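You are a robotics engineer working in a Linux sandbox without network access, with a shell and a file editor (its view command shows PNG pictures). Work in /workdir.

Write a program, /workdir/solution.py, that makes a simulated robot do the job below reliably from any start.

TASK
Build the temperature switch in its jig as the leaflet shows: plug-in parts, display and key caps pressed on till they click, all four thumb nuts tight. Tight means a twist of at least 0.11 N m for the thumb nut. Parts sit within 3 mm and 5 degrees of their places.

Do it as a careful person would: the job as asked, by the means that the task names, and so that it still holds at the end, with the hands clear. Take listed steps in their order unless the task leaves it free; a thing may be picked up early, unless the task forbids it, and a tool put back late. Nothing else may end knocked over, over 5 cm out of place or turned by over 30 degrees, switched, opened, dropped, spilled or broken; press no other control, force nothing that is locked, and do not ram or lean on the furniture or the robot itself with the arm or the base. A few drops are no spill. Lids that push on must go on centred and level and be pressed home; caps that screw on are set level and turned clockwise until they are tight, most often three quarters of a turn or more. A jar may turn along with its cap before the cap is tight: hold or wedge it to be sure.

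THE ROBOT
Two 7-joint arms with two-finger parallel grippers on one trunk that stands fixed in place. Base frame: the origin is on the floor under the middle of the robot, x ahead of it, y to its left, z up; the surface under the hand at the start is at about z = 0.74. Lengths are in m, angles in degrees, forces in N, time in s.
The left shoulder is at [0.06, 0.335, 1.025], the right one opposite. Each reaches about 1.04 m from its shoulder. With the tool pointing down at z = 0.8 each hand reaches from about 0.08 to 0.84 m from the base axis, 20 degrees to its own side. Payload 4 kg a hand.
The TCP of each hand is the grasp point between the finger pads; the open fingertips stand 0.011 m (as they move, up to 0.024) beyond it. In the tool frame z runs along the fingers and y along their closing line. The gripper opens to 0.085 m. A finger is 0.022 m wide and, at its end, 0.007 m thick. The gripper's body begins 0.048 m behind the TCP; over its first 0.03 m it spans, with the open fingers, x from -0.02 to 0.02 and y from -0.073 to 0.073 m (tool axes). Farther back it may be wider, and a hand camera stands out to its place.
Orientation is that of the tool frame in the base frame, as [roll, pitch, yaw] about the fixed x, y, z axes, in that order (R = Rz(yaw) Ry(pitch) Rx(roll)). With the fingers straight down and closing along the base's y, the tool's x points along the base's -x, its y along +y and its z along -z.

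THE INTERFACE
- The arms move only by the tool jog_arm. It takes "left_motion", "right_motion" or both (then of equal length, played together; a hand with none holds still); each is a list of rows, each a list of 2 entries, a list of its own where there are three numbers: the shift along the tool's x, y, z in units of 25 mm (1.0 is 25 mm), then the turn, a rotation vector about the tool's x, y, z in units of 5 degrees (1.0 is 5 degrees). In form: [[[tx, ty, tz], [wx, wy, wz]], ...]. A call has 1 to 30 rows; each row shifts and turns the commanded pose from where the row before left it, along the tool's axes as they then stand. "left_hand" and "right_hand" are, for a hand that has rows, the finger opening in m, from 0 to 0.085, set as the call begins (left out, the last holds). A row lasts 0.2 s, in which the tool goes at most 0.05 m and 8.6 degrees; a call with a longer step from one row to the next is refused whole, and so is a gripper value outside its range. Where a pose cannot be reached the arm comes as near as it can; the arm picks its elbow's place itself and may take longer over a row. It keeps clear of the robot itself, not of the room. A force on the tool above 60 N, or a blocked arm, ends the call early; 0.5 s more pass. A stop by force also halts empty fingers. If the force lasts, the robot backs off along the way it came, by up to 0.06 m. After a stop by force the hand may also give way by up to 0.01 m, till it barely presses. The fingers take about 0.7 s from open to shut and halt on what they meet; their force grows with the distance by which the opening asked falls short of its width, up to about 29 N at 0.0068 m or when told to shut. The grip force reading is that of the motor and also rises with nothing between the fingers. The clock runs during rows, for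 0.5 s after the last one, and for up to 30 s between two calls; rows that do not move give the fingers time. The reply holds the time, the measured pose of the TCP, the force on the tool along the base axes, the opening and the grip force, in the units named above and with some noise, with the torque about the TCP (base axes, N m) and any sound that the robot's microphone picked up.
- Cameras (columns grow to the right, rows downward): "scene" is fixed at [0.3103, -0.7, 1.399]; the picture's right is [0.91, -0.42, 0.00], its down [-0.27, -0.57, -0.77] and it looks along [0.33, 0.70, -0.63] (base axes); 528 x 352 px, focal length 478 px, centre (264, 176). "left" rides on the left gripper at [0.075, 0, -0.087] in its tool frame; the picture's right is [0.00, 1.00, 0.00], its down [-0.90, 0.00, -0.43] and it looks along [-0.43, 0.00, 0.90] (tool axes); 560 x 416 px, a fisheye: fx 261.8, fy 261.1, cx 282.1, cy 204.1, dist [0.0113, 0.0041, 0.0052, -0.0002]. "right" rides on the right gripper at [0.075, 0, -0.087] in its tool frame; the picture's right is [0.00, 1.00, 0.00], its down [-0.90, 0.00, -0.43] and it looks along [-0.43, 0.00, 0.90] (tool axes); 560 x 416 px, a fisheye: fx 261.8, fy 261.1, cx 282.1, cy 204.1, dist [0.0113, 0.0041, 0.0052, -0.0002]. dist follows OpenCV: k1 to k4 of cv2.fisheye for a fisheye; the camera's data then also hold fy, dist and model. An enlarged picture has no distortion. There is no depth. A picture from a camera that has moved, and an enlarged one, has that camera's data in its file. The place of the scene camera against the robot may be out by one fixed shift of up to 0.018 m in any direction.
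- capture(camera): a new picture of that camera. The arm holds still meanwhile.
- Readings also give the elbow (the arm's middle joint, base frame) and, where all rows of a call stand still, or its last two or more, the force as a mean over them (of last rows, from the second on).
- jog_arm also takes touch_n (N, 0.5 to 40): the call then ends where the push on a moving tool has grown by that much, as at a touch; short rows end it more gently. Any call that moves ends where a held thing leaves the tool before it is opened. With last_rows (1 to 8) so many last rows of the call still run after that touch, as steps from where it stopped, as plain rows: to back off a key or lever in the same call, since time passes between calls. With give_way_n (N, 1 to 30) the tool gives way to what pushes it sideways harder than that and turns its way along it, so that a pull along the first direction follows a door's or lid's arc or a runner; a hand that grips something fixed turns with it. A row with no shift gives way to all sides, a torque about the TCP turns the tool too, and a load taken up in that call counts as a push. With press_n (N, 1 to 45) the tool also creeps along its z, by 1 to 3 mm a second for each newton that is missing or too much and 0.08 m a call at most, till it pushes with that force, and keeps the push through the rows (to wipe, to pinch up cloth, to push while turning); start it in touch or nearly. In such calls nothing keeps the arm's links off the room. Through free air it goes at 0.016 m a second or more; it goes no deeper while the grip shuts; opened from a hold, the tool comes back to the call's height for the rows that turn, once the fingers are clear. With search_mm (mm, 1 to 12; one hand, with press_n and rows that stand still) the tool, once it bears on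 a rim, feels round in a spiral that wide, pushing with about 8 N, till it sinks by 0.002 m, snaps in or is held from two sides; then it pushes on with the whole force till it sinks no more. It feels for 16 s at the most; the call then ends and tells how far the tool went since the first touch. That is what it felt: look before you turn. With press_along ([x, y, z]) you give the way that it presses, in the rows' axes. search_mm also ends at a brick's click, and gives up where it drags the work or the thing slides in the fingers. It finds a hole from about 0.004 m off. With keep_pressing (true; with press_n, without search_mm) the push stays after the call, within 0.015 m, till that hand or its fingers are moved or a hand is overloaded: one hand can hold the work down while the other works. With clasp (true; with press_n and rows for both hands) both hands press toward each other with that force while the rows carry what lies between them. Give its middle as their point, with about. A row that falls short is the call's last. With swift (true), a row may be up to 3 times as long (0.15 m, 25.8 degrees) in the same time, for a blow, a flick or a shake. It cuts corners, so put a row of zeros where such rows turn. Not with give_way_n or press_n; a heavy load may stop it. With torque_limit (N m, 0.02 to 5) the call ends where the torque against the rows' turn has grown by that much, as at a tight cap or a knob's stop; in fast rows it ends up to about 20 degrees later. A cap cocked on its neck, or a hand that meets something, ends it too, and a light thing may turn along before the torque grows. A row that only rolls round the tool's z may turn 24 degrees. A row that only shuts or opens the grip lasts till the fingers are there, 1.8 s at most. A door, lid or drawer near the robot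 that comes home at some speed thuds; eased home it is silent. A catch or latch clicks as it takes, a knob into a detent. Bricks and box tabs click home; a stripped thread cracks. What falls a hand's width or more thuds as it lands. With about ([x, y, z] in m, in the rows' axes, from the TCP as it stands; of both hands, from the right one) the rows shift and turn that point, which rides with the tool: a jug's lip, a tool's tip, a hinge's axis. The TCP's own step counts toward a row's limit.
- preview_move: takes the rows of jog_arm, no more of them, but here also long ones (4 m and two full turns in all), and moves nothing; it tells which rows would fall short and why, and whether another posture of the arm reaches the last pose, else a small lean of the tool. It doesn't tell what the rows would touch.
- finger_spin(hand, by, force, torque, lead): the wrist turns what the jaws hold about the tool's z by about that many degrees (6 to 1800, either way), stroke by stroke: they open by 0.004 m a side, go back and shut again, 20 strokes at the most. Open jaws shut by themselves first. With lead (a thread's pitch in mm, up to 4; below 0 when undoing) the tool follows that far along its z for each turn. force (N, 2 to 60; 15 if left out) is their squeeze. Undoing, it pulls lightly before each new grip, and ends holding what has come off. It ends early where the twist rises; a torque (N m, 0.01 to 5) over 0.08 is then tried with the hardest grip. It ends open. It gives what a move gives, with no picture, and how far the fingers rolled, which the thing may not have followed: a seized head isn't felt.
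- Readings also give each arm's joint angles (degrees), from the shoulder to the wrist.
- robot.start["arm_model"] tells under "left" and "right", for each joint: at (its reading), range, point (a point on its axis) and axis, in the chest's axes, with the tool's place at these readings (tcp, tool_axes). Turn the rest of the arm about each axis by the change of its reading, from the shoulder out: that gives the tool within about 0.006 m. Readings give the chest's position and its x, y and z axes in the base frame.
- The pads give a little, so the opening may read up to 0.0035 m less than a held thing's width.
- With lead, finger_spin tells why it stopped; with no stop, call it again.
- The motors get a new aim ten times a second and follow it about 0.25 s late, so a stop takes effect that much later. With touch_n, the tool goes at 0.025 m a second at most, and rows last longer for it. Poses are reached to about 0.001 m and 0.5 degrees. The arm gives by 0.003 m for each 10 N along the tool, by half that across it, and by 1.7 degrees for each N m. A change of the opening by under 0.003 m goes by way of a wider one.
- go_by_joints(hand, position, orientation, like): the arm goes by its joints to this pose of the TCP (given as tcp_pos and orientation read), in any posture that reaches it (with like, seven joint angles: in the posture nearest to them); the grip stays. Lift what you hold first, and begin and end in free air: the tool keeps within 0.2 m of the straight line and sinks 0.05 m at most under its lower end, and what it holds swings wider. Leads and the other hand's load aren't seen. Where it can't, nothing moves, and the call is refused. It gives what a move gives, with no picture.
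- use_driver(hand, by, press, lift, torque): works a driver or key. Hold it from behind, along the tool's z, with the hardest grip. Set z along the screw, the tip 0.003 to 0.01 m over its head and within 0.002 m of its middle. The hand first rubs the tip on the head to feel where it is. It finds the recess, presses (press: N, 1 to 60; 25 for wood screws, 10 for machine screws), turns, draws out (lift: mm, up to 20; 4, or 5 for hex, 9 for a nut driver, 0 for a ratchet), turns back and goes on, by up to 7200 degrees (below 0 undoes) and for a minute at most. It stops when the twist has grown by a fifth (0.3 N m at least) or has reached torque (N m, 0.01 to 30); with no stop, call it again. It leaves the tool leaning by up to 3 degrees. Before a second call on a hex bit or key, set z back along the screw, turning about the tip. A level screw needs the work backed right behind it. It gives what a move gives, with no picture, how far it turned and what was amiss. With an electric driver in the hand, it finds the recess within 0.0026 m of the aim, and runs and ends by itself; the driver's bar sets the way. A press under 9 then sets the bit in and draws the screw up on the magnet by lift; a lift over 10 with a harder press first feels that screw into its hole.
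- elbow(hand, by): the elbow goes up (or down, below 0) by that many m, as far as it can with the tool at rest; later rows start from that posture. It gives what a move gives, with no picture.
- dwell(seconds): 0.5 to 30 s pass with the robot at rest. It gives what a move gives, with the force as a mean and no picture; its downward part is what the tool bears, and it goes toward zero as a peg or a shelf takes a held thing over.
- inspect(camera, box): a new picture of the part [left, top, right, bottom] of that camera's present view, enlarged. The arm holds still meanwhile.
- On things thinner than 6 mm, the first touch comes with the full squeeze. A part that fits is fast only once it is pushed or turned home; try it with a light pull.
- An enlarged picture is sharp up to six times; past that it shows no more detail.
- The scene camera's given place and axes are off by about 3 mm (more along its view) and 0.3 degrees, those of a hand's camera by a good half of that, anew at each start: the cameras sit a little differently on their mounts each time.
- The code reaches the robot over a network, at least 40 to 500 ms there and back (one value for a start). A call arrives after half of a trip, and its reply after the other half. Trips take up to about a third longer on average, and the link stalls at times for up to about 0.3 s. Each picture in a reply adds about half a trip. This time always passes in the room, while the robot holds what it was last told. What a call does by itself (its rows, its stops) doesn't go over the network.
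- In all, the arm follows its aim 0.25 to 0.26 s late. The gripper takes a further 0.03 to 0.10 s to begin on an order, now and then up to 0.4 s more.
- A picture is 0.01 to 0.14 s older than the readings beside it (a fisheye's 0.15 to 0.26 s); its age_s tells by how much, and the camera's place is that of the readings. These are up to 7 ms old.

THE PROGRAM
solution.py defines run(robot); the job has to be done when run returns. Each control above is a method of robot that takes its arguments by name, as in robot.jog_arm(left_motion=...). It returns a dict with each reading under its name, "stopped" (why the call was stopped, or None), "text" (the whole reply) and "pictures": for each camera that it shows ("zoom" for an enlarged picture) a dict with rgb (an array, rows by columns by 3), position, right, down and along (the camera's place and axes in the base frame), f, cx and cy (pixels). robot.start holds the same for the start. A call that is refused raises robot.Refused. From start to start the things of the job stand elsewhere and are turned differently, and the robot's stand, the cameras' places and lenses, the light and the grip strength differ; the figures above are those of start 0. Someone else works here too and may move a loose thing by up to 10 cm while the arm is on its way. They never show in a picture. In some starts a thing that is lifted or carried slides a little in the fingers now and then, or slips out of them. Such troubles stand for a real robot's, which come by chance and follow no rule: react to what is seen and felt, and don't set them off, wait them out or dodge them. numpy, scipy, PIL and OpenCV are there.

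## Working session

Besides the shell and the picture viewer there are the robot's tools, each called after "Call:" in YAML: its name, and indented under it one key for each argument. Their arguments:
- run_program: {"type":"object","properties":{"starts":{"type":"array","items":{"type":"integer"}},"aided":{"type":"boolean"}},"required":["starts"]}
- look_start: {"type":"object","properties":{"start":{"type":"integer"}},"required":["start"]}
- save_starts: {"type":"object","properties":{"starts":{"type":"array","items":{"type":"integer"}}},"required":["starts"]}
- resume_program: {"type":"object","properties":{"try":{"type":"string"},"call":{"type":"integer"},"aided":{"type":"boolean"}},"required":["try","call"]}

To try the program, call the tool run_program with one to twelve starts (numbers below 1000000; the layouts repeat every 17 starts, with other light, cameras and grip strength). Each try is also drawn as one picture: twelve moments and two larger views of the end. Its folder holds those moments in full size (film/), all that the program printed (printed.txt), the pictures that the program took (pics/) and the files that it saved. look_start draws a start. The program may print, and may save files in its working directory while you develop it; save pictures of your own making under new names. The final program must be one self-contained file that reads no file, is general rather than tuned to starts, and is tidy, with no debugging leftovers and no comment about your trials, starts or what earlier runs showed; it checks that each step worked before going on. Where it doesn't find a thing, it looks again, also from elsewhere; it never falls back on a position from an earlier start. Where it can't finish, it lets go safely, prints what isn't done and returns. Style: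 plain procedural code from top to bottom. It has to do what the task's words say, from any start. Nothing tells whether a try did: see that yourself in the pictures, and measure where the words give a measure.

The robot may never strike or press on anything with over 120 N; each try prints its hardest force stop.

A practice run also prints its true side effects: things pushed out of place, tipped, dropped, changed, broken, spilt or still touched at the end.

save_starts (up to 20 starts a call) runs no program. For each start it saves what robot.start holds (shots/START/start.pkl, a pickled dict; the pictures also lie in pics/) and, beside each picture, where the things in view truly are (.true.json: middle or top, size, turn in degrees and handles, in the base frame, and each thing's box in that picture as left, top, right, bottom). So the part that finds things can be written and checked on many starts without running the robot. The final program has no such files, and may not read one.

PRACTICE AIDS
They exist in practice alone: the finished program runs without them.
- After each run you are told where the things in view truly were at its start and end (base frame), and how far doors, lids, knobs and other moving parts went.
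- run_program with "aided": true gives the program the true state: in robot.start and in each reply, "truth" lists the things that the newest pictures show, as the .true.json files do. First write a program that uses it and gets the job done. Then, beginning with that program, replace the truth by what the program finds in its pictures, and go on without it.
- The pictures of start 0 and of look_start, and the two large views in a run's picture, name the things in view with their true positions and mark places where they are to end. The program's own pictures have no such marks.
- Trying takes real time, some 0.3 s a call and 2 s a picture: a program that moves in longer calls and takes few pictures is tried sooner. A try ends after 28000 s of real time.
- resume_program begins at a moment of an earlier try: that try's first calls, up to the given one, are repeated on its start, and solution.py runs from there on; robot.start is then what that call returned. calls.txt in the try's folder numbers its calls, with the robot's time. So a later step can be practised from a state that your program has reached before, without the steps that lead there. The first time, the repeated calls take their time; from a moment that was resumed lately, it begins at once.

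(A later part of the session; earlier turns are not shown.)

```bash
cd /workdir; cat src/e_*.py src/f_*.py
```

```text
# ---------------------------------------------------------------- finding the parts

FIRST_LOOKS, OTHER_LOOKS = ((-10, -70), (85, 35)), ((-45, 80), (95, -85))


def nearer_hand(place):
    return min(SIDE, key=lambda hand: np.linalg.norm(place - shoulder(hand)) - 50 * (hand == S.working))


def close_views(hand, place, radius, wishes=FIRST_LOOKS):
    """Close pictures of a place from different sides. A wish tells how far the place lies ahead of the camera and beside it."""
    take_turn(hand)
    side, views, last = SIDE[hand], [], np.array([1e3, 1e3])
    offsets = np.array(list(product(range(-60, 200, 10), range(-130, 200, 10))))
    poses = np.array([pointing_down([place[0] - beside, place[1] + side * (75 - ahead), S.mat + 112], 90 * side) for ahead, beside in offsets])
    barred = ~reachable(hand, poses) | (map_at(S.wall_distance, poses[:, :3, 3]) < 86)
    for wish in wishes:
        cost = (np.linalg.norm(offsets - wish, axis=1) + 2 * np.maximum(0, offsets[:, 0] - 100)
                + 3 * np.maximum(0, 110 - np.linalg.norm(offsets - last, axis=1)) + 1e3 * barred)
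        last = offsets[np.argmin(cost)]
        travel(hand, poses[np.argmin(cost)], width=85, rest=4)
        views.append(look(hand, place, radius))
    return views


def tilt_of(pose):
    return angle_between(Z, pose[:3, 2])


def levelled(part, views, pose):
    """A part that stands nearly upright on a known level stands exactly so."""
    if part.reversible and tilt_of(pose) > 90:
        pose = nudge(part, pose, np.array([0, 0, 0, 180, 0, 0]))
    if tilt_of(pose) > (2 if part.large else 6):
        return pose
    pose = fit(part, views, placed(pose[:3, 3], turn(swing(pose[:3, 2], Z)) @ pose), LEVEL, (0.8, 0.4, 0.3))
    for level in (S.mat, S.mat - MAT_THICKNESS):
        if abs(pose[2, 3] - level) < 2:
            pose = fit(part, views, shift(Z * (level - pose[2, 3])) @ pose, FLAT, (0.8, 0.4, 0.3))
    return pose


def askew(part, pose):
    """Poses round this one, for a part that leans on something."""
    angles = np.array([0, -1, 1, -2, 2]) * (5 if part.large else 13)
    middle = middle_of(part, pose)
    return [shift(middle + Z * rise) @ turn([a, b, c]) @ shift(-middle) @ pose
            for a, b, c, rise in product(angles, angles, angles[:3] / 2, (0, -4, 4))]


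def identify(names, views, place, levels):
    """The part and pose that explain the pictures best, with the share of its edges that they show."""
    results = []
    for name in names:
        part = MODELS[name]
        for lying in (False,) if part.large else (False, True):
            guesses = resting_poses(part, place, np.add.outer(levels, part.raised).ravel(), lying)
            best = best_fit(part, views, guesses, 30 if part.large else 14)
            for _ in range(2):
                if 0.3 < best[1] < 0.62:
                    best = max(best, best_fit(part, views, askew(part, best[2]), 8), key=lambda result: result[0])
            results.append((best[0] + 4 * (tilt_of(best[2]) < 10), best[1], name, best[2]))
    return max(results, key=lambda result: result[0])[1:]


def is_built(part, pose):
    return any(np.linalg.norm(middle_of(other, place) - middle_of(part, pose)) < 6 for other, place in S.built if other.large == part.large)


def examine(name, place):
    """Looks closely at a place. Gives the pose and pictures of a loose part of this kind that lies there, or None."""
    part, hand = MODELS[name], nearer_hand(place)
    levels = np.unique(map_at(ground_heights(), place + (35 if part.large else 18) * np.array([X, -X, Y, -Y])))
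    levels = np.linspace(levels[0], levels[-1], 2 * len(levels) - 1)
    if on_jig(place, 5):
        levels, place = np.arange(S.mat, S.jig[2, 3] + STUD_TOP + 2, 3), np.array([*place[:2], min(place[2], S.jig[2, 3] + STUD_TOP)])
    else:
        place = np.array([*place[:2], min(place[2], S.mat + 20)])
    radius = part.size.max() / 2 + 22
    rivals = [other for other, rival in MODELS.items() if rival.colour == part.colour and rival.large == part.large]
    views = close_views(hand, place, radius)
    share, found, pose = identify(rivals, views, place, levels)
    if share > 0.3 and (share < (0.55 if part.large else 0.6) or found == name and 30 < tilt_of(pose) < 150):
        views += close_views(hand, place, radius, OTHER_LOOKS)
        share, found, pose = identify(rivals, views, place, levels)
    if found != name or share < (0.56 if on_jig(pose[:3, 3]) else 0.47) or is_built(part, pose):
        return None
    return SimpleNamespace(name=name, pose=levelled(part, views, pose), views=views)


def candidates(name, near, any_colour):
    part = MODELS[name]
    least, most = (0.45, 2) if part.large else (0.12, 4)
    blobs = [blob for blob in S.blobs if least < blob.area / part.area < most and (blob.colour == part.colour or any_colour)
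             and not on_jig(blob.place, -4) and map_at(S.wall_distance, blob.place) > part.size[1] / 2 - 15]

    def doubt(blob):
        printed = any(other.area > 8 * blob.area + 4000 and encloses(other.points, blob.place, 3) for other in S.blobs)
        return (max(abs(np.log(blob.area / part.area)), 0.3) + (blob.colour != part.colour) + printed
                - 2 * min(likeness(part, blob), 0.7) + np.linalg.norm(blob.place - near) / 3000)

    return sorted(blobs, key=doubt)


def change_on_assembly():
    """The place on the assembly that looks most changed since it was last checked, if any does."""
    corner, level = S.jig[:3, 3] - [85, 85, 0], Z * (max([pose[2, 3] for _, pose in S.built] + [S.jig[2, 3]]) - S.jig[2, 3] + 6)
    changes = []
    for before, now in zip(S.assembly_views, close_views(S.assembly_views[0].hand, S.jig[:3, 3] + 20 * Z, 80)):
        (old, old_inside), (new, new_inside) = (from_above(view, corner + level, (170, 170), 1) for view in (before, now))
        change = new - old - np.median(new - old, axis=(0, 1))
        changes.append(cv2.GaussianBlur(np.minimum(np.linalg.norm(change, axis=2), 0.5) * old_inside * new_inside, (0, 0), 4))
    change = np.sqrt(changes[0] * changes[1])
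    return corner + level + [*np.unravel_index(np.argmax(change), change.shape), 0] if change.max() > 0.1 else None


def find(name, near, hint=None):
    """Where a loose part of this kind lies. Tries the hint, then the chart, then charts the table again from other places."""
    for again, offset in enumerate(((0, 0), (0, 0), (-50, 60), (40, -50), (-40, -25), (45, 35))):
        if again:
            chart(overview(offset))
        elif hint is not None:
            thing = examine(name, hint)
            if thing:
                return thing
            continue
        for blob in candidates(name, near, again > 2)[:8 if S.chart_is_new else 2]:
            thing = examine(name, blob.place)
            if thing:
                return thing
        place = change_on_assembly() if again and S.assembly_views else None
        thing = None if place is None else examine(name, place)
        if thing:
            return thing
    return None


def feel_height(hand, surface):
    """Touches a level surface with the shut fingers, which tells its height better than the pictures do."""
    goal = pointing_down(surface[:3, 3] + Z * tip_length(0), 90 * SIDE[hand])
    travel(hand, shift(Z * 7) @ goal, width=0, rest=2)
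    move(hand, shift(-Z * 7) @ goal, step=1, touch_n=3)
    return tool(hand)[2, 3] - tip_length(0)


def set_up():
    """Charts the table, finds the jig and uses it to correct the places of both hands' cameras."""
    table = overview()
    chart(table)
    jig = find('jig', np.array([600, 0, S.mat]))
    if jig is None:
        return False
    views, place = list(jig.views), jig.pose[:3, 3] + 15 * Z
    for hand in sorted(SIDE, key=lambda h: h != S.working):
        side = SIDE[hand]
        if hand != views[0].hand:
            views += close_views(hand, place, 85)
        for yaw, lean, seen_at in ((140, 12, (40, -40 * side, 105)), (180, -27, (70, 0, 130)), (255, 0, (65, 0, 100))):
            pose = shift(place) @ turn(X * lean * side) @ pointing_down(0 * Z, yaw * side) @ shift(-np.array(seen_at))
            travel(hand, drawn_in(hand, pose), rest=4)
            views.append(look(hand, place, 85))
    upright = placed(jig.pose[:3, 3], turn(swing(jig.pose[:3, 2], Z)) @ jig.pose)
    upright[2, 3] = feel_height(S.working, upright)
    S.jig = S.hosts['studs'] = fit(MODELS['jig'], views, upright, FLAT, (5, 4, 3, 2, 1.2, 0.8, 0.5, 0.4, 0.3), calibrate=True)
    S.mat = S.jig[2, 3] - BASE_OVER_MAT
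    chart(table)
    S.assembly_views = close_views(S.working, S.jig[:3, 3] + 20 * Z, 80)
    return True


# ---------------------------------------------------------------- choosing grasps

FINGER_SECTIONS = ((0, 7, 11), (4, 7, 11), (6.5, 14, 8), (11, 7, 11), (14, 14, 8), (20, 7, 11), (26, 14, 11), (38, 14, 14),
                   (46, 30, 20), (56, 33, 20))


def hand_points(width):
    """Points on the fingers, the gripper's body, the wrist and the camera, in the tool frame."""
    points = []
    for depth, thick, half in FINGER_SECTIONS:
        points += [(x, side * (width / 2 + y), tip_length(width) - depth)
                   for x, y, side in product(np.linspace(-half, half, 8), (0, thick / 2, thick), (1, -1))]
    points += [(45 * np.cos(a), 50 * np.sin(a), z) for a, z in product(np.arange(20) * np.pi / 10, range(-80, -320, -20))]
    points += product((50, 75, 102), range(-22, 23, 11), (-68, -85, -105, -125))
    points += product((-45, -62), range(-26, 27, 13), (-75, -90, -105, -125))
    points += product((-20, 0, 20), range(-60, 61, 15), (-48, -62))
    return np.array(points)


def obstacle_maps(in_detail=False):
    """Heights that the hand must stay over, and wider ones that it should. Unless in detail, the assembly is one block."""
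    heights = obstacle_heights()
    if not in_detail:
        heights = painted(heights, carry(S.jig, corners_of(MODELS['cover'])), S.jig[2, 3] + STUD_TOP)
    return heights + 0.5, cv2.dilate(heights, disc(3)), np.maximum(cv2.dilate(heights, disc(8)), (S.wall_distance < 15) * (S.mat + 130))


def crowding(poses, width, maps):
    points = np.einsum('nij,pj->npi', poses[:, :3, :3], hand_points(width)) + poses[:, None, :3, 3]
    return sum(weight * np.clip(map_at(heights, points) - points[..., 2], 0, 1).sum(1) for weight, heights in zip((12, 0.4, 0.06), maps))


def strain(hand, poses, hang=35):
    """How near the arm comes to its limits at these poses and over them."""
    high = np.array([above(pose, hang) for pose in poses])
    reach, _, roll = posture(hand, high)
    return (1e3 * ~(reachable(hand, poses) & reachable(hand, high))
            + np.maximum(0, reach - 695) / 6 + abs(roll) / 100 + np.maximum(0, abs(roll) - 120) / 8)


def upright_grip(part):
    """The two poses that a part may have in the tool frame when it is fitted."""
    held = DOWN @ shift(-Z * (part.tips + tip_length(part.size[1])))
    return [held, held @ turn(Z * 180)]


def fitting_strain(hand, part, place):
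    """The strain of fitting the part at its place, for each of its two upright grips."""
    return strain(hand, np.array([place @ inverse(held) for held in upright_grip(part)]), part.tips + tip_length(part.size[1]) - 3)


def direct_grasps(part, pose, place, maps):
    """Grasps from straight above from which the same hand can fit the part."""
    if tilt_of(pose) > 3:
        return []
    spins = np.arange(0, 360, 15) if part.round else (0, 180) if part.either_way else (0,)
    options = [(pose @ turn(Z * spin), k, held) for spin in spins for k, held in enumerate(upright_grip(part))]
    poses = np.array([spun @ inverse(held) for spun, _, held in options])
    gap = part.size[1] + 8
    crowded, grasps = crowding(poses, gap, maps), []
    for hand in SIDE:
        at_place = fitting_strain(hand, part, place)
        costs = crowded + strain(hand, poses, part.tips + tip_length(part.size[1]) - 3) + 3 * (hand != S.working)
        grasps += [SimpleNamespace(cost=cost + at_place[k], hand=hand, pose=spun, held=held, width=part.size[1], gap=gap, rest=None)
                   for cost, (spun, k, held) in zip(costs, options)]
    return grasps


def grip_frames(part, pose):
    """Frames in the part with Y along a line that the fingers can close on and Z as nearly up as its faces allow."""
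    up = pose[2, :3]
    if part.round and abs(up[2]) < 0.7:
        closings, up = [unit(np.cross(up, Z)) * sign for sign in (1, -1)], unit(up * [1, 1, 0])
    else:
        up = np.eye(3)[np.argmax(abs(up))] * np.sign(up[np.argmax(abs(up))])
        closings = [turn(Z * spin)[:3, 1] for spin in range(0, 360, 15)] if part.round else [*np.eye(3), *-np.eye(3)]
    frames = []
    for closing in closings:
        if abs(closing @ up) < 0.1 and extent(part, closing) < 70:
            frames.append(np.eye(4))
            frames[-1][:3, :3] = np.column_stack([np.cross(closing, up), closing, up])
    return frames


def extent(part, direction):
    if part.round:
        return part.size[0] * np.hypot(*direction[:2]) + part.size[2] * abs(direction[2])
    return abs(direction) @ part.size


def ways_to_rest(part, pose, frame):
    """Orientations in which a part gripped in this frame can be let go, each with a cost for how far from upright it ends.
    A part that is tipped over nearly all the way falls the rest of it."""
    topples = np.degrees(np.arctan2(extent(part, frame[:3, 2]), extent(part, frame[:3, 0])))
    rests = []
    for tip_over in (0,) if part.large or tilt_of(pose) < 45 else (0, 90, -90, 80, -80, 70, -70):
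        short = (90 - abs(tip_over)) % 90
        upright = (turn(Y * 90 * np.sign(tip_over)) @ inverse(frame))[2, 2]
        if short < 0.62 * topples:
            rests.append((turn(Y * tip_over) @ inverse(frame), 150 * (1 - (abs(upright) if part.reversible else upright)) + 12 * short / topples))
    return rests


def fetching_grasps(part, pose, maps):
    """Leaning grasps that bring a part nearer, stand it up or take it out of a tight spot, to be set down again."""
    options, middle, frames = [], Z * part.size[2] / 2, grip_frames(part, pose)
    pace = 3 if len(frames) > 4 or part.large else 1.5
    for frame in frames:
        length, width, height = (extent(part, axis) for axis in frame[:3, :3].T)
        along, up = np.arange(0.5 - length / 2, length / 2), np.arange(0.5 - height / 2, height / 2)
        contact = np.array(list(product(along, [0], up))) if not part.round else carry(inverse(frame), np.outer(
            np.arange(0.5, part.size[2]), Z) - middle)
        in_base = pose @ shift(middle) @ frame
        floor = in_base[2, 3] - extent(part, pose[2, :3]) / 2
        rests, profile = ways_to_rest(part, pose, frame), hand_points(width) * [1, 0, 1]
        ups = np.array([rest[2, :3] for rest, _ in rests])
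        feet = np.array([extent(part, up) / 2 for up in ups])
        rolls = (0, -8, 8, -14, 14, -20, 20, -25, 25) if height > 30 else (0,)
        pitches = (0, -8, 8, -16, 16) + (() if part.large else (-24, 24, -32, 32, -40, 40, -45, 45, -50, 50))
        for pitch, roll, aside in product(pitches, rolls, (0,) if part.large else np.arange(-12, 12.1, pace)):
            gap = min(85, width + 9 + 0.6 * abs(roll))
            tips = turn(Y * pitch) @ turn(X * roll) @ DOWN @ shift(X * aside)
            corners = np.array([(11 * i, (gap / 2 + 7) * j, 0) for i, j in SQUARE])
            spare = carry(in_base @ tips, corners)[:, 2].min() - (floor + 1.3 if height > 3 else floor - 2.5)
            deepest = min(spare / -(in_base @ tips)[2, 2], 7 if height < 30 else 0)
            for depth in deepest - np.arange(0, 11 - 2 * pace, pace):
                grip = tips @ shift(Z * depth)
                on_pad = carry(inverse(grip), contact)
                hold = np.sum((abs(on_pad[:, 0]) < 10.5) & (on_pad[:, 2] < -0.3)) ** (1 if part.round else 0.5)
                if hold < 2.5:
                    continue
                in_part = frame @ grip @ shift(-Z * tip_length(width))
                drops = np.maximum(0, 1 - (carry(in_part, profile) @ ups.T).min(0) - feet)
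                for (rest, cost), drop in zip(rests, drops):
                    if drop < 5 or height < 3:
                        cost += 45 + 3 * max(0, 7 - hold) + 0.6 * max(0, 13 - hold) + 2.5 * drop + abs(pitch) / 8 + abs(roll) / 3 + abs(aside) / 4
                        options.append(SimpleNamespace(cost=cost, pose=pose, held=inverse(shift(middle) @ in_part), width=width, gap=gap, rest=rest))
    grasps = []
    for gap, hand in product({option.gap for option in options}, SIDE):
        group = [option for option in options if option.gap == gap]
        poses = np.array([pose @ inverse(option.held) for option in group])
        costs = np.array([option.cost for option in group]) + strain(hand, poses) + 3 * (hand != S.working)
        best = np.argsort(costs)[:2500]
        for k, cost in zip(best, costs[best] + crowding(poses[best], gap, maps)):
            grasps.append(SimpleNamespace(**{**vars(group[k]), 'hand': hand, 'cost': cost}))
    return grasps


def choose_grasp(part, pose, place, failed):
    """The best grasp that is unlike those that have failed, or None."""
    forget(part, pose)
    maps = obstacle_maps(on_jig(middle_of(part, pose), 5))
    remember(part, pose)
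    grasps = direct_grasps(part, pose, place, maps)
    if failed or min([grasp.cost for grasp in grasps], default=1e3) > 45:
        grasps += fetching_grasps(part, pose, maps)
    for grasp in grasps:
        reach = grasp.pose @ inverse(grasp.held)
        grasp.cost += 60 * sum(abs(reach - other)[:3, :3].max() < 0.2 and abs(reach - other).max() < 6 for other in failed)
    return min([grasp for grasp in grasps if grasp.cost < 1e3], key=lambda grasp: grasp.cost, default=None)


def choose_spot(hand, rest, place):
    """A free spot and a turn at which to set the held part down so that it can be fitted from there."""
    part, maps = S.held.part, obstacle_maps()
    ground = ground_heights()
    flat = (cv2.dilate(maps[0], disc(2)) < ground + 1) & (cv2.erode(ground, disc(2)) == ground) & (S.wall_distance > 40)
    room = cv2.distanceTransform(flat.astype(np.uint8), cv2.DIST_L2, 5)
    spots = np.array(list(product(range(400, 760, 20), range(-340, 360, 20), [0])), float)
    spots[:, 2] = map_at(ground, spots)
    spots = spots[map_at(room, spots) > 20]
    lift = Z * extent(part, rest[2, :3]) / 2
    turned = [turn(Z * yaw) @ shift(lift) @ rest @ shift(-Z * part.size[2] / 2) for yaw in range(0, 360, 15)]
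    poses = np.array([shift(spot) @ pose for spot in spots for pose in turned])
    grid = np.array(list(product(np.linspace(-0.5, 0.5, 7), (-0.5, 0, 0.5), (0.5,)))) * part.size
    free = map_at(room, np.einsum('nij,pj->npi', poses[:, :3, :3], grid) + poses[:, None, :3, 3]).min(1)
    costs = (np.maximum(0, 32 - free) + 1e3 * (free < 4) + 8 * (poses[:, 2, 3] < S.mat - 1 + turned[0][2, 3])
             + np.linalg.norm(poses[:, :2, 3] - place[:2, 3], axis=1) / 40)
    if not part.round and rest[2, 2] > 0.9:
        costs += 4 * (1 - poses[:, :3, 0] @ place[:3, 0])
    fitters = [other for other in SIDE if fitting_strain(other, part, place).min() < 1e3]
    costs += np.min([np.maximum(0, np.linalg.norm(poses[:, :3, 3] - shoulder(other), axis=1) - 700) + 3 * (other != hand)
                     for other in fitters or SIDE], axis=0)
    tools = poses @ inverse(S.held.pose)
    costs += strain(hand, tools)
    best = np.argsort(costs)[:1500]
    points = hand_points(S.held.width + 8)
    rise = max(0, 0.8 - (carry(tools[0], points)[:, 2].min() - spots[0, 2]))
    tools = shift(Z * rise) @ tools[best]
    return tools[np.argmin(costs[best] + crowding(tools, S.held.width + 8, maps))], rise
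```

```bash
cd /workdir; cat src/g_*.py; cat dev/hook.py; cat dev/build.py
```

```text
# ---------------------------------------------------------------- handling the parts

NUT_TORQUE, NUT_PITCH = 0.15, 0.7


def back_off(hand):
    clear = S.aim[hand] @ shift(-Z * 12)
    move(hand, clear, above(clear), step=20, rest=0)


def let_go(hand, by):
    jog(hand, [STILL] * 2, opening(hand) + by)
    S.held = None
    back_off(hand)


def holding(hand):
    return S.held is not None and opening(hand) > S.held.width - 4


def pick_up(thing, grasp):
    """Checks from just over the part that it is still there, then grips it. Tells whether it is held."""
    part, hand = MODELS[thing.name], grasp.hand
    take_turn(hand)
    goal = grasp.pose @ inverse(grasp.held)
    standoff = shift(-Z * (24 if part.size[2] < 30 else 34))
    if not travel(hand, goal @ standoff, width=grasp.gap, rest=3):
        return False
    view = look(hand, middle_of(part, grasp.pose), part.size.max() / 2 + 12)
    pose = fit(part, thing.views + [view], grasp.pose, (1, 1, 0.3, 0, 0, 0 if part.round else 2), (0.8, 0.4, 0.3))
    if share_seen(part, [view], fit(part, [view], pose, (0.5, 0.5, 0.5, 0, 0, 0.5), (1.2, 0.8, 0.4))) < 0.4:
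        return False
    goal = pose @ inverse(grasp.held)
    move(hand, goal, step=5, touch_n=4)
    if (inverse(tool(hand)) @ goal)[2, 3] > (2.5 if grasp.rest is None else 4):
        return False
    settle(hand, goal, 0.9)
    relative = inverse(tool(hand)) @ pose
    jog(hand, [STILL] * 3, 0)
    if not -3.6 < opening(hand) - grasp.width < 1.5 + max(0, grasp.gap - grasp.width - 9):
        jog(hand, [STILL] * 2, max(grasp.gap, opening(hand) + 6))
        return False
    centred = shift(Y * -middle_of(part, relative)[1]) @ placed(relative[:3, 3], grasp.held)
    S.held = SimpleNamespace(part=part, pose=centred, width=grasp.width)
    forget(part, pose)
    if part.size[2] < 3 and S.mat + 3 < pose[2, 3] and not on_jig(pose[:3, 3]):
        S.left_behind.append(carry(pose, corners_of(part) * [1, 1, 0]))
    S.chart_is_new = False
    return move(hand, shift(Z * 6) @ S.aim[hand], step=6, rest=0) and holding(hand)


def measure_in_hand(hand):
    """Updates the held part's pose in the hand from a picture. Tells whether it is seen well enough to be fitted.

    One picture tells little of a small part's depth, so one that has slid in the fingers has to be gripped anew."""
    part, now = S.held.part, tool(hand)
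    pose = now @ S.held.pose
    views = [look(hand, middle_of(part, pose), part.size.max() / 2 + 14)]
    kept = fit(part, views, pose, (1, 0.2, 0.2, 1, 1, 0.5) if part.large else (1, 0.1, 0, 0, 0.3, 0), (1.5, 0.8, 0.4, 0.3))
    rolls = (0, -12, 12, -24, 24) if part.size[2] > 30 else (0,)
    guesses = [nudge(part, pose, np.array([0, 0, -sunk, roll, pitch, 0]))
               for sunk, roll, pitch in product(range(-6, 14), rolls, (0, -2, 2, -5, 5, -9, 9, -15, 15, -25, 25))]
    loose = (3, 2, 9, 20, 20, 2) if part.large else (0.3, 0.1, 9, 0, 5, 0)
    slid = max([fit(part, views, guess, loose) for _, guess in search(part, views, guesses, 3 if part.large else 0.5)[:6]],
               key=lambda option: share_seen(part, views, option))
    before, after = (onto_level(views[0], carry(option, corners_of(part)), pose[2, 3]) for option in (pose, slid))
    has_slid = np.linalg.norm(after - before, axis=1).max() > 2 and share_seen(part, views, slid) > share_seen(part, views, kept) - 0.05
    found = slid if has_slid else kept
    if share_seen(part, views, found) < 0.4:
        return False
    S.held.pose = inverse(now) @ found
    return part.large or not has_slid


def set_down(hand, rest, place):
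    """Sets the held part down on a free spot, resting as asked. Gives the place where it left the hand."""
    part = S.held.part
    if part.large and holding(hand) and travel(hand, drawn_in(hand, above(S.aim[hand], hang_of(S.aim[hand]))), rest=3):
        measure_in_hand(hand)
    if holding(hand):
        goal, rise = choose_spot(hand, rest, place)
        if travel(hand, shift(Z * 14) @ goal) and holding(hand):
            move(hand, shift(-Z * (0 if rise else 6)) @ goal, step=2, touch_n=2)
    pose = tool(hand) @ S.held.pose
    if holding(hand):
        remember(part, pose)
    let_go(hand, 8)
    return middle_of(part, pose)


def insert(hand, step, place):
    """Lowers the held part into its place and presses it home. Tells whether it was heard or felt to go in."""
    part = S.held.part

    def height():
        return (tool(hand) @ S.held.pose)[2, 3] - place[2, 3]

    def goal(lift):
        return shift(Z * lift) @ place @ inverse(S.held.pose)

    def home():
        return S.clicked if step.clicks else holding(hand) and height() < step.rests + (0.2 if step.rests else 1)

    S.clicked = False
    if not travel(hand, goal(step.entry + 14), rest=3):
        return False
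    for _ in range(3):
        if not holding(hand) or not measure_in_hand(hand):
            return False
        tips = carry(inverse(S.held.pose), [(x, 0, tip_length(S.held.width)) for x in (-11, 11)])
        if tips[:, 2].min() < part.tips - 1.4 or not reachable(hand, goal(step.entry)):
            return False
        if move(hand, goal(step.entry + 2), step=4, rest=2, touch_n=4):
            settle(hand, goal(step.entry + 2), 0.3)
            move(hand, goal(-3), step=2 if step.entry < 10 else 3.5, touch_n=4)
        if holding(hand) and step.clicks and not home() and height() < step.entry - 2:
            jog(hand, [STILL] * 5, press_n=18)
        if holding(hand) and not home():
            searched = not jog(hand, [STILL] * 4, press_n=18 if step.clicks else 9, search_mm=3)
            if step.rests and searched and holding(hand) and 'held from two sides' in S.reply['stopped'] and height() < step.entry:
                return True
        if home() or not holding(hand):
            return home()
        move(hand, placed(tool(hand)[:3, 3] + Z * (step.entry + 14 - height()), goal(0)), step=5, rest=3)
    return False


def tighten(hand, place):
    """Spins the nut at this place down its stud, with the fingertips over the key caps. Tells whether the twist rose to a tight one."""
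    nut, stops = MODELS['nut'], []
    around = place[:3, 3] + Z * (nut.tips + 0.8 + tip_length(nut.size[0]))
    at_nut = S.held is not None
    take_turn(hand)
    for _ in range(16):
        if not at_nut and not travel(hand, pointing_down(around + Z * 10, 90 * SIDE[hand]), width=nut.size[0] + 8):
            break
        if S.held is None:
            goal = pointing_down(around, lean_and_yaw(tool(hand))[1])
            move(hand, goal, step=4, rest=2, touch_n=4)
            settle(hand, goal, 0.8)
        else:
            jog(hand, [STILL] * 3, press_n=4)
        S.reply = S.robot.finger_spin(hand=hand, by=360, force=20, torque=NUT_TORQUE, lead=NUT_PITCH)
        S.aim[hand], S.held, at_nut = tool(hand), None, not S.reply['stopped']
        stops += [] if at_nut else [S.reply['stopped']]
        if len(stops) > 2 or any('torque asked' in stop for stop in stops):
            break
    back_off(hand)
    return any('torque asked' in stop for stop in stops)


def place_of(step):
    return S.hosts[step.host] @ step.offset


def shifted(part, views, pose):
    """The pose of a part that stands within a millimetre or so of this one."""
    starts = [pose] + [pose @ shift(0.7 * i, 0.7 * j, 0) for i, j in SQUARE]
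    fits = [fit(part, views, start, (0.7, 0.7, 0, 0, 0, 0 if part.round else 0.5), (1, 0.7, 0.4, 0.3)) for start in starts]
    return max(fits, key=lambda option: share_seen(part, views, option))


def check_assembly(hand, step):
    """Measures the assembly anew, since the base and the boards have play. Tells whether the part is seen in its place."""
    part, views = MODELS[step.name], close_views(hand, S.jig[:3, 3] + 20 * Z, 80)
    S.hosts['studs'] = shifted(MODELS['studs'], views, S.jig)
    top = [other for other in LEAFLET[:len(S.built) + 1] if MODELS[other.name].large][-1]
    S.hosts[top.name] = shifted(MODELS[top.name], views, place_of(top))
    seen = share_seen(part, views, shifted(part, views, place_of(step))) > 0.45
    if not seen:
        closer = close_views(hand, middle_of(part, place_of(step)), part.size.max() / 2 + 15, OTHER_LOOKS)
        seen = max(share_seen(part, [view], shifted(part, [view], place_of(step))) for view in closer) > 0.45
    if seen:
        S.built.append((part, place_of(step)))
        S.assembly_views = views
    return seen


def lies_in_place(step, pose):
    error = inverse(place_of(step)) @ pose
    return np.linalg.norm(error[:2, 3]) < 2 and error[2, 3] < step.rests + 1.8 and tilt_of(error) < 6


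def do_step(step):
    """Finds the part, brings it into reach and upright if need be, fits it and checks it. Tells whether it sits."""
    part, hint, failed = MODELS[step.name], None, []
    S.clicked = False
    for _ in range(14):
        place = place_of(step)
        thing = find(step.name, place[:3, 3], hint)
        if thing is None:
            return False
        hint, hand = middle_of(part, thing.pose), S.working
        if not lies_in_place(step, thing.pose) or step.clicks and not S.clicked:
            grasp = choose_grasp(part, thing.pose, place, failed)
            if grasp is None:
                return False
            hand = grasp.hand
            if not pick_up(thing, grasp):
                failed.append(grasp.pose @ inverse(grasp.held))
                if S.held is None:
                    back_off(hand)
                else:
                    let_go(hand, 6)
                continue
            if grasp.rest is not None or not insert(hand, step, place):
                hint = set_down(hand, np.eye(4) if grasp.rest is None else grasp.rest, place)
                continue
            hint = middle_of(part, place)
            if step.name != 'nut':
                let_go(hand, 5)
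        if (step.name != 'nut' or tighten(hand, place)) and check_assembly(hand, step):
            return True
    return False


def start(robot):
    S.robot, S.reply, S.aim, S.working, S.held, S.clicked = robot, robot.start, {}, None, None, False
    S.aim = {hand: tool(hand) for hand in SIDE}
    S.camera_on_tool = {hand: inverse(tool(hand)) @ stated_camera(robot.start['pictures'][hand]) for hand in SIDE}
    S.mount, S.cast = {hand: np.eye(4) for hand in SIDE}, {hand: np.zeros(2) for hand in SIDE}
    S.mat, S.wall_distance = 740 + MAT_THICKNESS, np.full(MAP_SHAPE, 1e3, np.float32)
    S.jig, S.hosts, S.built, S.blobs, S.left_behind, S.assembly_views = None, {}, [], [], [], []
    for hand in SIDE:
        park(hand)


def build(to_do):
    """Strikes each step from the list as it is done. In the end each nut is tried again, as the others may have eased it."""
    while to_do and do_step(to_do[0]):
        to_do.pop(0)
    if not to_do:
        to_do += [step for step in LEAFLET if step.name == 'nut' and not tighten(S.working, place_of(step))]


def run(robot):
    to_do = list(LEAFLET)
    start(robot)
    try:
        if set_up():
            build(to_do)
    except robot.Refused as refusal:
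        print('A call was refused:', refusal)
    if S.held is not None:
        set_down(S.working, np.eye(4), S.jig)
    park(S.working)
    print('Not done: ' + ', '.join(step.name for step in to_do) if to_do else 'The temperature switch is built.')


# ======== dev hook
import pickle as _pk, sys as _sys, traceback as _tb, time as _time
np.set_printoptions(precision=2, suppress=True, linewidth=220)
_LOG = open('log.txt', 'w', buffering=1); _CALLS = []
def _say(*a): print(*a, file=_LOG)
def _pp(T):
    if T is None: return 'None'
    return f"{T[:3,3].round(2)} tilt {angle_between(Z,T[:3,2]):.1f} yaw {np.degrees(np.arctan2(T[1,0],T[0,0])):.1f}"
def _tp(T):
    l, y = lean_and_yaw(T); return f"{T[:3,3].round(2)} lean {l[:2].round(1)} yaw {y:.1f}"
class _Proxy:
    def __init__(self, r): self.r = r; self.start = r.start; self.Refused = r.Refused; self.n = _N0; self.truth = []
    def __getattr__(self, name):
        def f(**k):
            rep = getattr(self.r, name)(**k); self.n += 1
            keep = {a: b for a, b in rep.items() if a not in ('pictures', 'text') and (a != 'truth' or name == 'inspect')}
            if name == 'inspect': keep['pic'] = {a: b for a, b in rep['pictures']['zoom'].items() if a != 'rgb'}; self.truth = rep.get('truth', [])
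            _CALLS.append((self.n, name, k, keep))
            if name != 'inspect':
                h = k.get('hand') or ('left' if 'left_motion' in k else 'right'); rows = len(k.get(h + '_motion', []))
                opt = {a: (round(b * 1000, 1) if a.endswith('_hand') else b) for a, b in k.items() if not a.endswith('motion') and a != 'hand'}
                T = shift(np.array(rep[h + '_tcp_pos']) * 1000); T[:3, :3] = Rotation.from_euler('xyz', rep[h + '_orientation'], degrees=True).as_matrix()
                extra = {a: b for a, b in rep.items() if not a.startswith(('left', 'right', 'chest', 'stopped')) and a not in ('text', 't', 'pictures', 'truth', 'stopped', 'arm_model')}
                _say(f"    #{self.n} t{rep['t']:.0f} {h[0]} r{rows} {opt or ''} {_tp(T)} F{rep[h+'_ft_force']} w{rep[h+'_opening']*1000:.1f} j{rep[h+'_joint angles'][5:]}", extra or '', (rep['stopped'] or '').replace('the force on the tool changed by as much as was asked', 'TOUCH').split('; the commanded')[0])
            else: _say(f"    #{self.n} look")
            return rep
        return f
def _wrap(name, show):
    g = globals()[name]
    def f(*a, **k):
        t = _time.process_time(); r = g(*a, **k)
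        try: _say(f"  {name} [{_time.process_time()-t:.1f}s]", show(r, *a, **k))
        except Exception as e: _say('show failed', name, repr(e))
        return r
    globals()[name] = f
def _true(P):
    T = [t for t in S.robot.truth if np.linalg.norm(np.array(t['centre']) * 1000 - P) < 14]
    return ' TRUE ' + str([(t['name'], (np.array(t['centre']) * 1000 - P).round(1).tolist(), t['yaw'], t.get('tilt')) for t in T]) if T else ''
_wrap('identify', lambda r, names, views, place, levels: f"{names} {len(views)}v at {place} -> {r[1]} {r[0]:.2f} {_pp(r[2])}")
_wrap('examine', lambda r, name, *a: f"{name} -> " + (f"{r.name} {_pp(r.pose)}" + _true(middle_of(MODELS[r.name], r.pose)) if r else 'NONE'))
_wrap('choose_grasp', lambda r, *a: f"{r.hand} cost {r.cost:.1f} {'direct' if r.rest is None else 'FETCH up ' + str(r.rest[2,:3])} gap {r.gap:.0f} {_tp(r.pose @ inverse(r.held))}" if r else 'NONE')
_wrap('choose_spot', lambda r, *a: f"{_tp(r[0])} rise {r[1]:.1f}")
_wrap('pick_up', lambda r, *a: f"{r} share {_AG[-1]} " + (_pp(S.held.pose) if S.held else ''))
_wrap('measure_in_hand', lambda r, h: f"{r} {_pp(S.held.pose)} agree {_AG[-1]}" + _true(middle_of(S.held.part, tool(h) @ S.held.pose)))
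_wrap('insert', lambda r, h, st, place: f"{r} clicked {S.clicked} err {((tool(h) @ S.held.pose)[:3,3] - place[:3,3])}")
_wrap('tighten', lambda r, *a: r)
_wrap('chart', lambda r, v: ' '.join(sorted(f"{b.colour[:3]}{b.area:.0f}({b.place[0]:.0f},{b.place[1]:.0f})" for b in S.blobs if b.colour != 'wood')))
_wrap('check_assembly', lambda r, h, st: f"{st.name} {r} share {max(_AG[-6:])} " + _true(middle_of(MODELS[st.name], place_of(st))) + ' | ' + ' | '.join(f'{k} {(inverse(S.jig) @ v)[:2,3]}' for k, v in S.hosts.items()))
_wrap('set_up', lambda r: f"{_pp(S.jig)} " + str({h: np.hstack([m[:3, 3], rotation_of(m)]).round(2).tolist() for h, m in S.mount.items()}))
_AG = []; _ag = agreement
def agreement(*a):
    r = _ag(*a); _AG.append(round(float(r[0] / r[1]), 2)); return r
_do = do_step
_SEEN = []; _cands = candidates
def candidates(*a): return [b for b in _cands(*a) if all(np.linalg.norm(b.place[:2] - p[:2]) > 13 for p in _SEEN)]
def _only_fetch(step):
    part, hint, failed = MODELS[step.name], None, []
    place = S.jig @ {'studs': np.eye(4), 'power board': LEAFLET[0].offset, 'display board': LEAFLET[9].offset, 'cover': np.eye(4)}[step.host] @ step.offset
    for _ in range(6):
        thing = find(step.name, place[:3, 3], hint)
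        if thing is None: break
        hint = middle_of(part, thing.pose); grasp = choose_grasp(part, thing.pose, place, failed)
        if grasp is None or grasp.rest is None: _SEEN.append(hint); return True
        if not pick_up(thing, grasp):
            failed.append(grasp.pose @ inverse(grasp.held))
            back_off(grasp.hand) if S.held is None else let_go(grasp.hand, 6)
        else: hint = set_down(grasp.hand, grasp.rest, place)
    _say('END gave up False'); return True
def do_step(step):
    i = [k for k, s in enumerate(LEAFLET) if s is step][0]
    _say(f"STEP {i} {step.name} call {S.robot.n} t {S.reply['t']}")
    names = {id(m): n for n, m in MODELS.items()}
    state = {k: v for k, v in vars(S).items() if k not in ('robot', 'reply')}; state['built'] = [(names[id(p)], T) for p, T in S.built]
    state['blobs'] = [SimpleNamespace(**{**vars(b), 'view': None}) for b in S.blobs]
    state['assembly_views'] = [SimpleNamespace(**{**vars(v), 'tones': v.tones.astype(np.float16)}) for v in S.assembly_views]; state['wall_distance'] = S.wall_distance.astype(np.float16)
    import gzip
    _pk.dump((S.robot.n, state), gzip.open(f'state{i}.pkl.gz', 'wb', 1))
    if i >= _STOP: return False
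    r = (_only_fetch if _FETCH else _do)(step); _say(f"END {i} {step.name} {r}"); return r
_run = run
if _FETCH: tighten = lambda *a: True; place_of = lambda s: None
def run(robot):
    robot = _Proxy(robot)
    try:
        if _RESUME:
            import gzip
            n, state = _pk.load(gzip.open(f'/workdir/runs/{_RESUME[0]}/state{_RESUME[1]}.pkl.gz')); vars(S).update(state)
            S.built = [(MODELS[a], T) for a, T in S.built]; S.wall_distance = S.wall_distance.astype(np.float32)
            for v in S.assembly_views: v.tones = v.tones.astype(np.float32)
            S.robot = robot; robot.n = n + 1; S.reply = robot.r.dwell(seconds=0.5)
            for step in LEAFLET[_RESUME[1]:]:
                if not do_step(step): print('failed', step.name); break
            park(S.working)
        else: _run(robot)
    except Exception:
        _say(_tb.format_exc()); print('EXC', _tb.format_exc().splitlines()[-1])
    _pk.dump(_CALLS, open('calls.pkl', 'wb'))
if _DROP:
    _ins = insert; _dropped = set(); _rng = []
    def insert(hand, step, place):
        if not _rng: _rng.extend([np.random.default_rng(int(S.robot.start['pictures']['scene']['rgb'].sum()))]); _rng.append(_rng[0].choice(_DROP))
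        i = [k for k, s in enumerate(LEAFLET) if s is step][0]
        if i in _dropped or i < _rng[1]: return _ins(hand, step, place)
        _dropped.add(i); off = _rng[0].uniform(-1, 1, 2) * 18
        T = shift(off, 0) @ place @ inverse(S.held.pose)
        travel(hand, above(T, hang_of(T)), rest=0); w = opening(hand)
        if holding(hand): jog(hand, [STILL] * 2, w + 7); jog(hand, [STILL] * 2, 0)
        _say(f"  DROP {step.name} {off} first {_rng[1]}"); return False
"""build.py [final | STOP [RUN STEP]]"""
import sys,glob
core=''.join(open(f).read() for f in sorted(glob.glob('/workdir/src/*.py')))
a=sys.argv[1:]; F='fetch' in a; D=[int(v) for x in a if x.startswith('drop=') for v in x[5:].split(',')]; a=[x for x in a if x!='fetch' and not x.startswith('drop=')]
if a and a[0]=='final': out=core
else:
    out=core+f"\n_STOP={int(a[0]) if a else 99}; _N0=0; _DROP={D}; _FETCH={F}; _RESUME={(a[1],int(a[2])) if len(a)>2 else None}\n"+open('/workdir/dev/hook.py').read()
open('/workdir/solution.py','w').write(out); compile(out,'solution.py','exec'); print(len(core.splitlines()),'lines')
```

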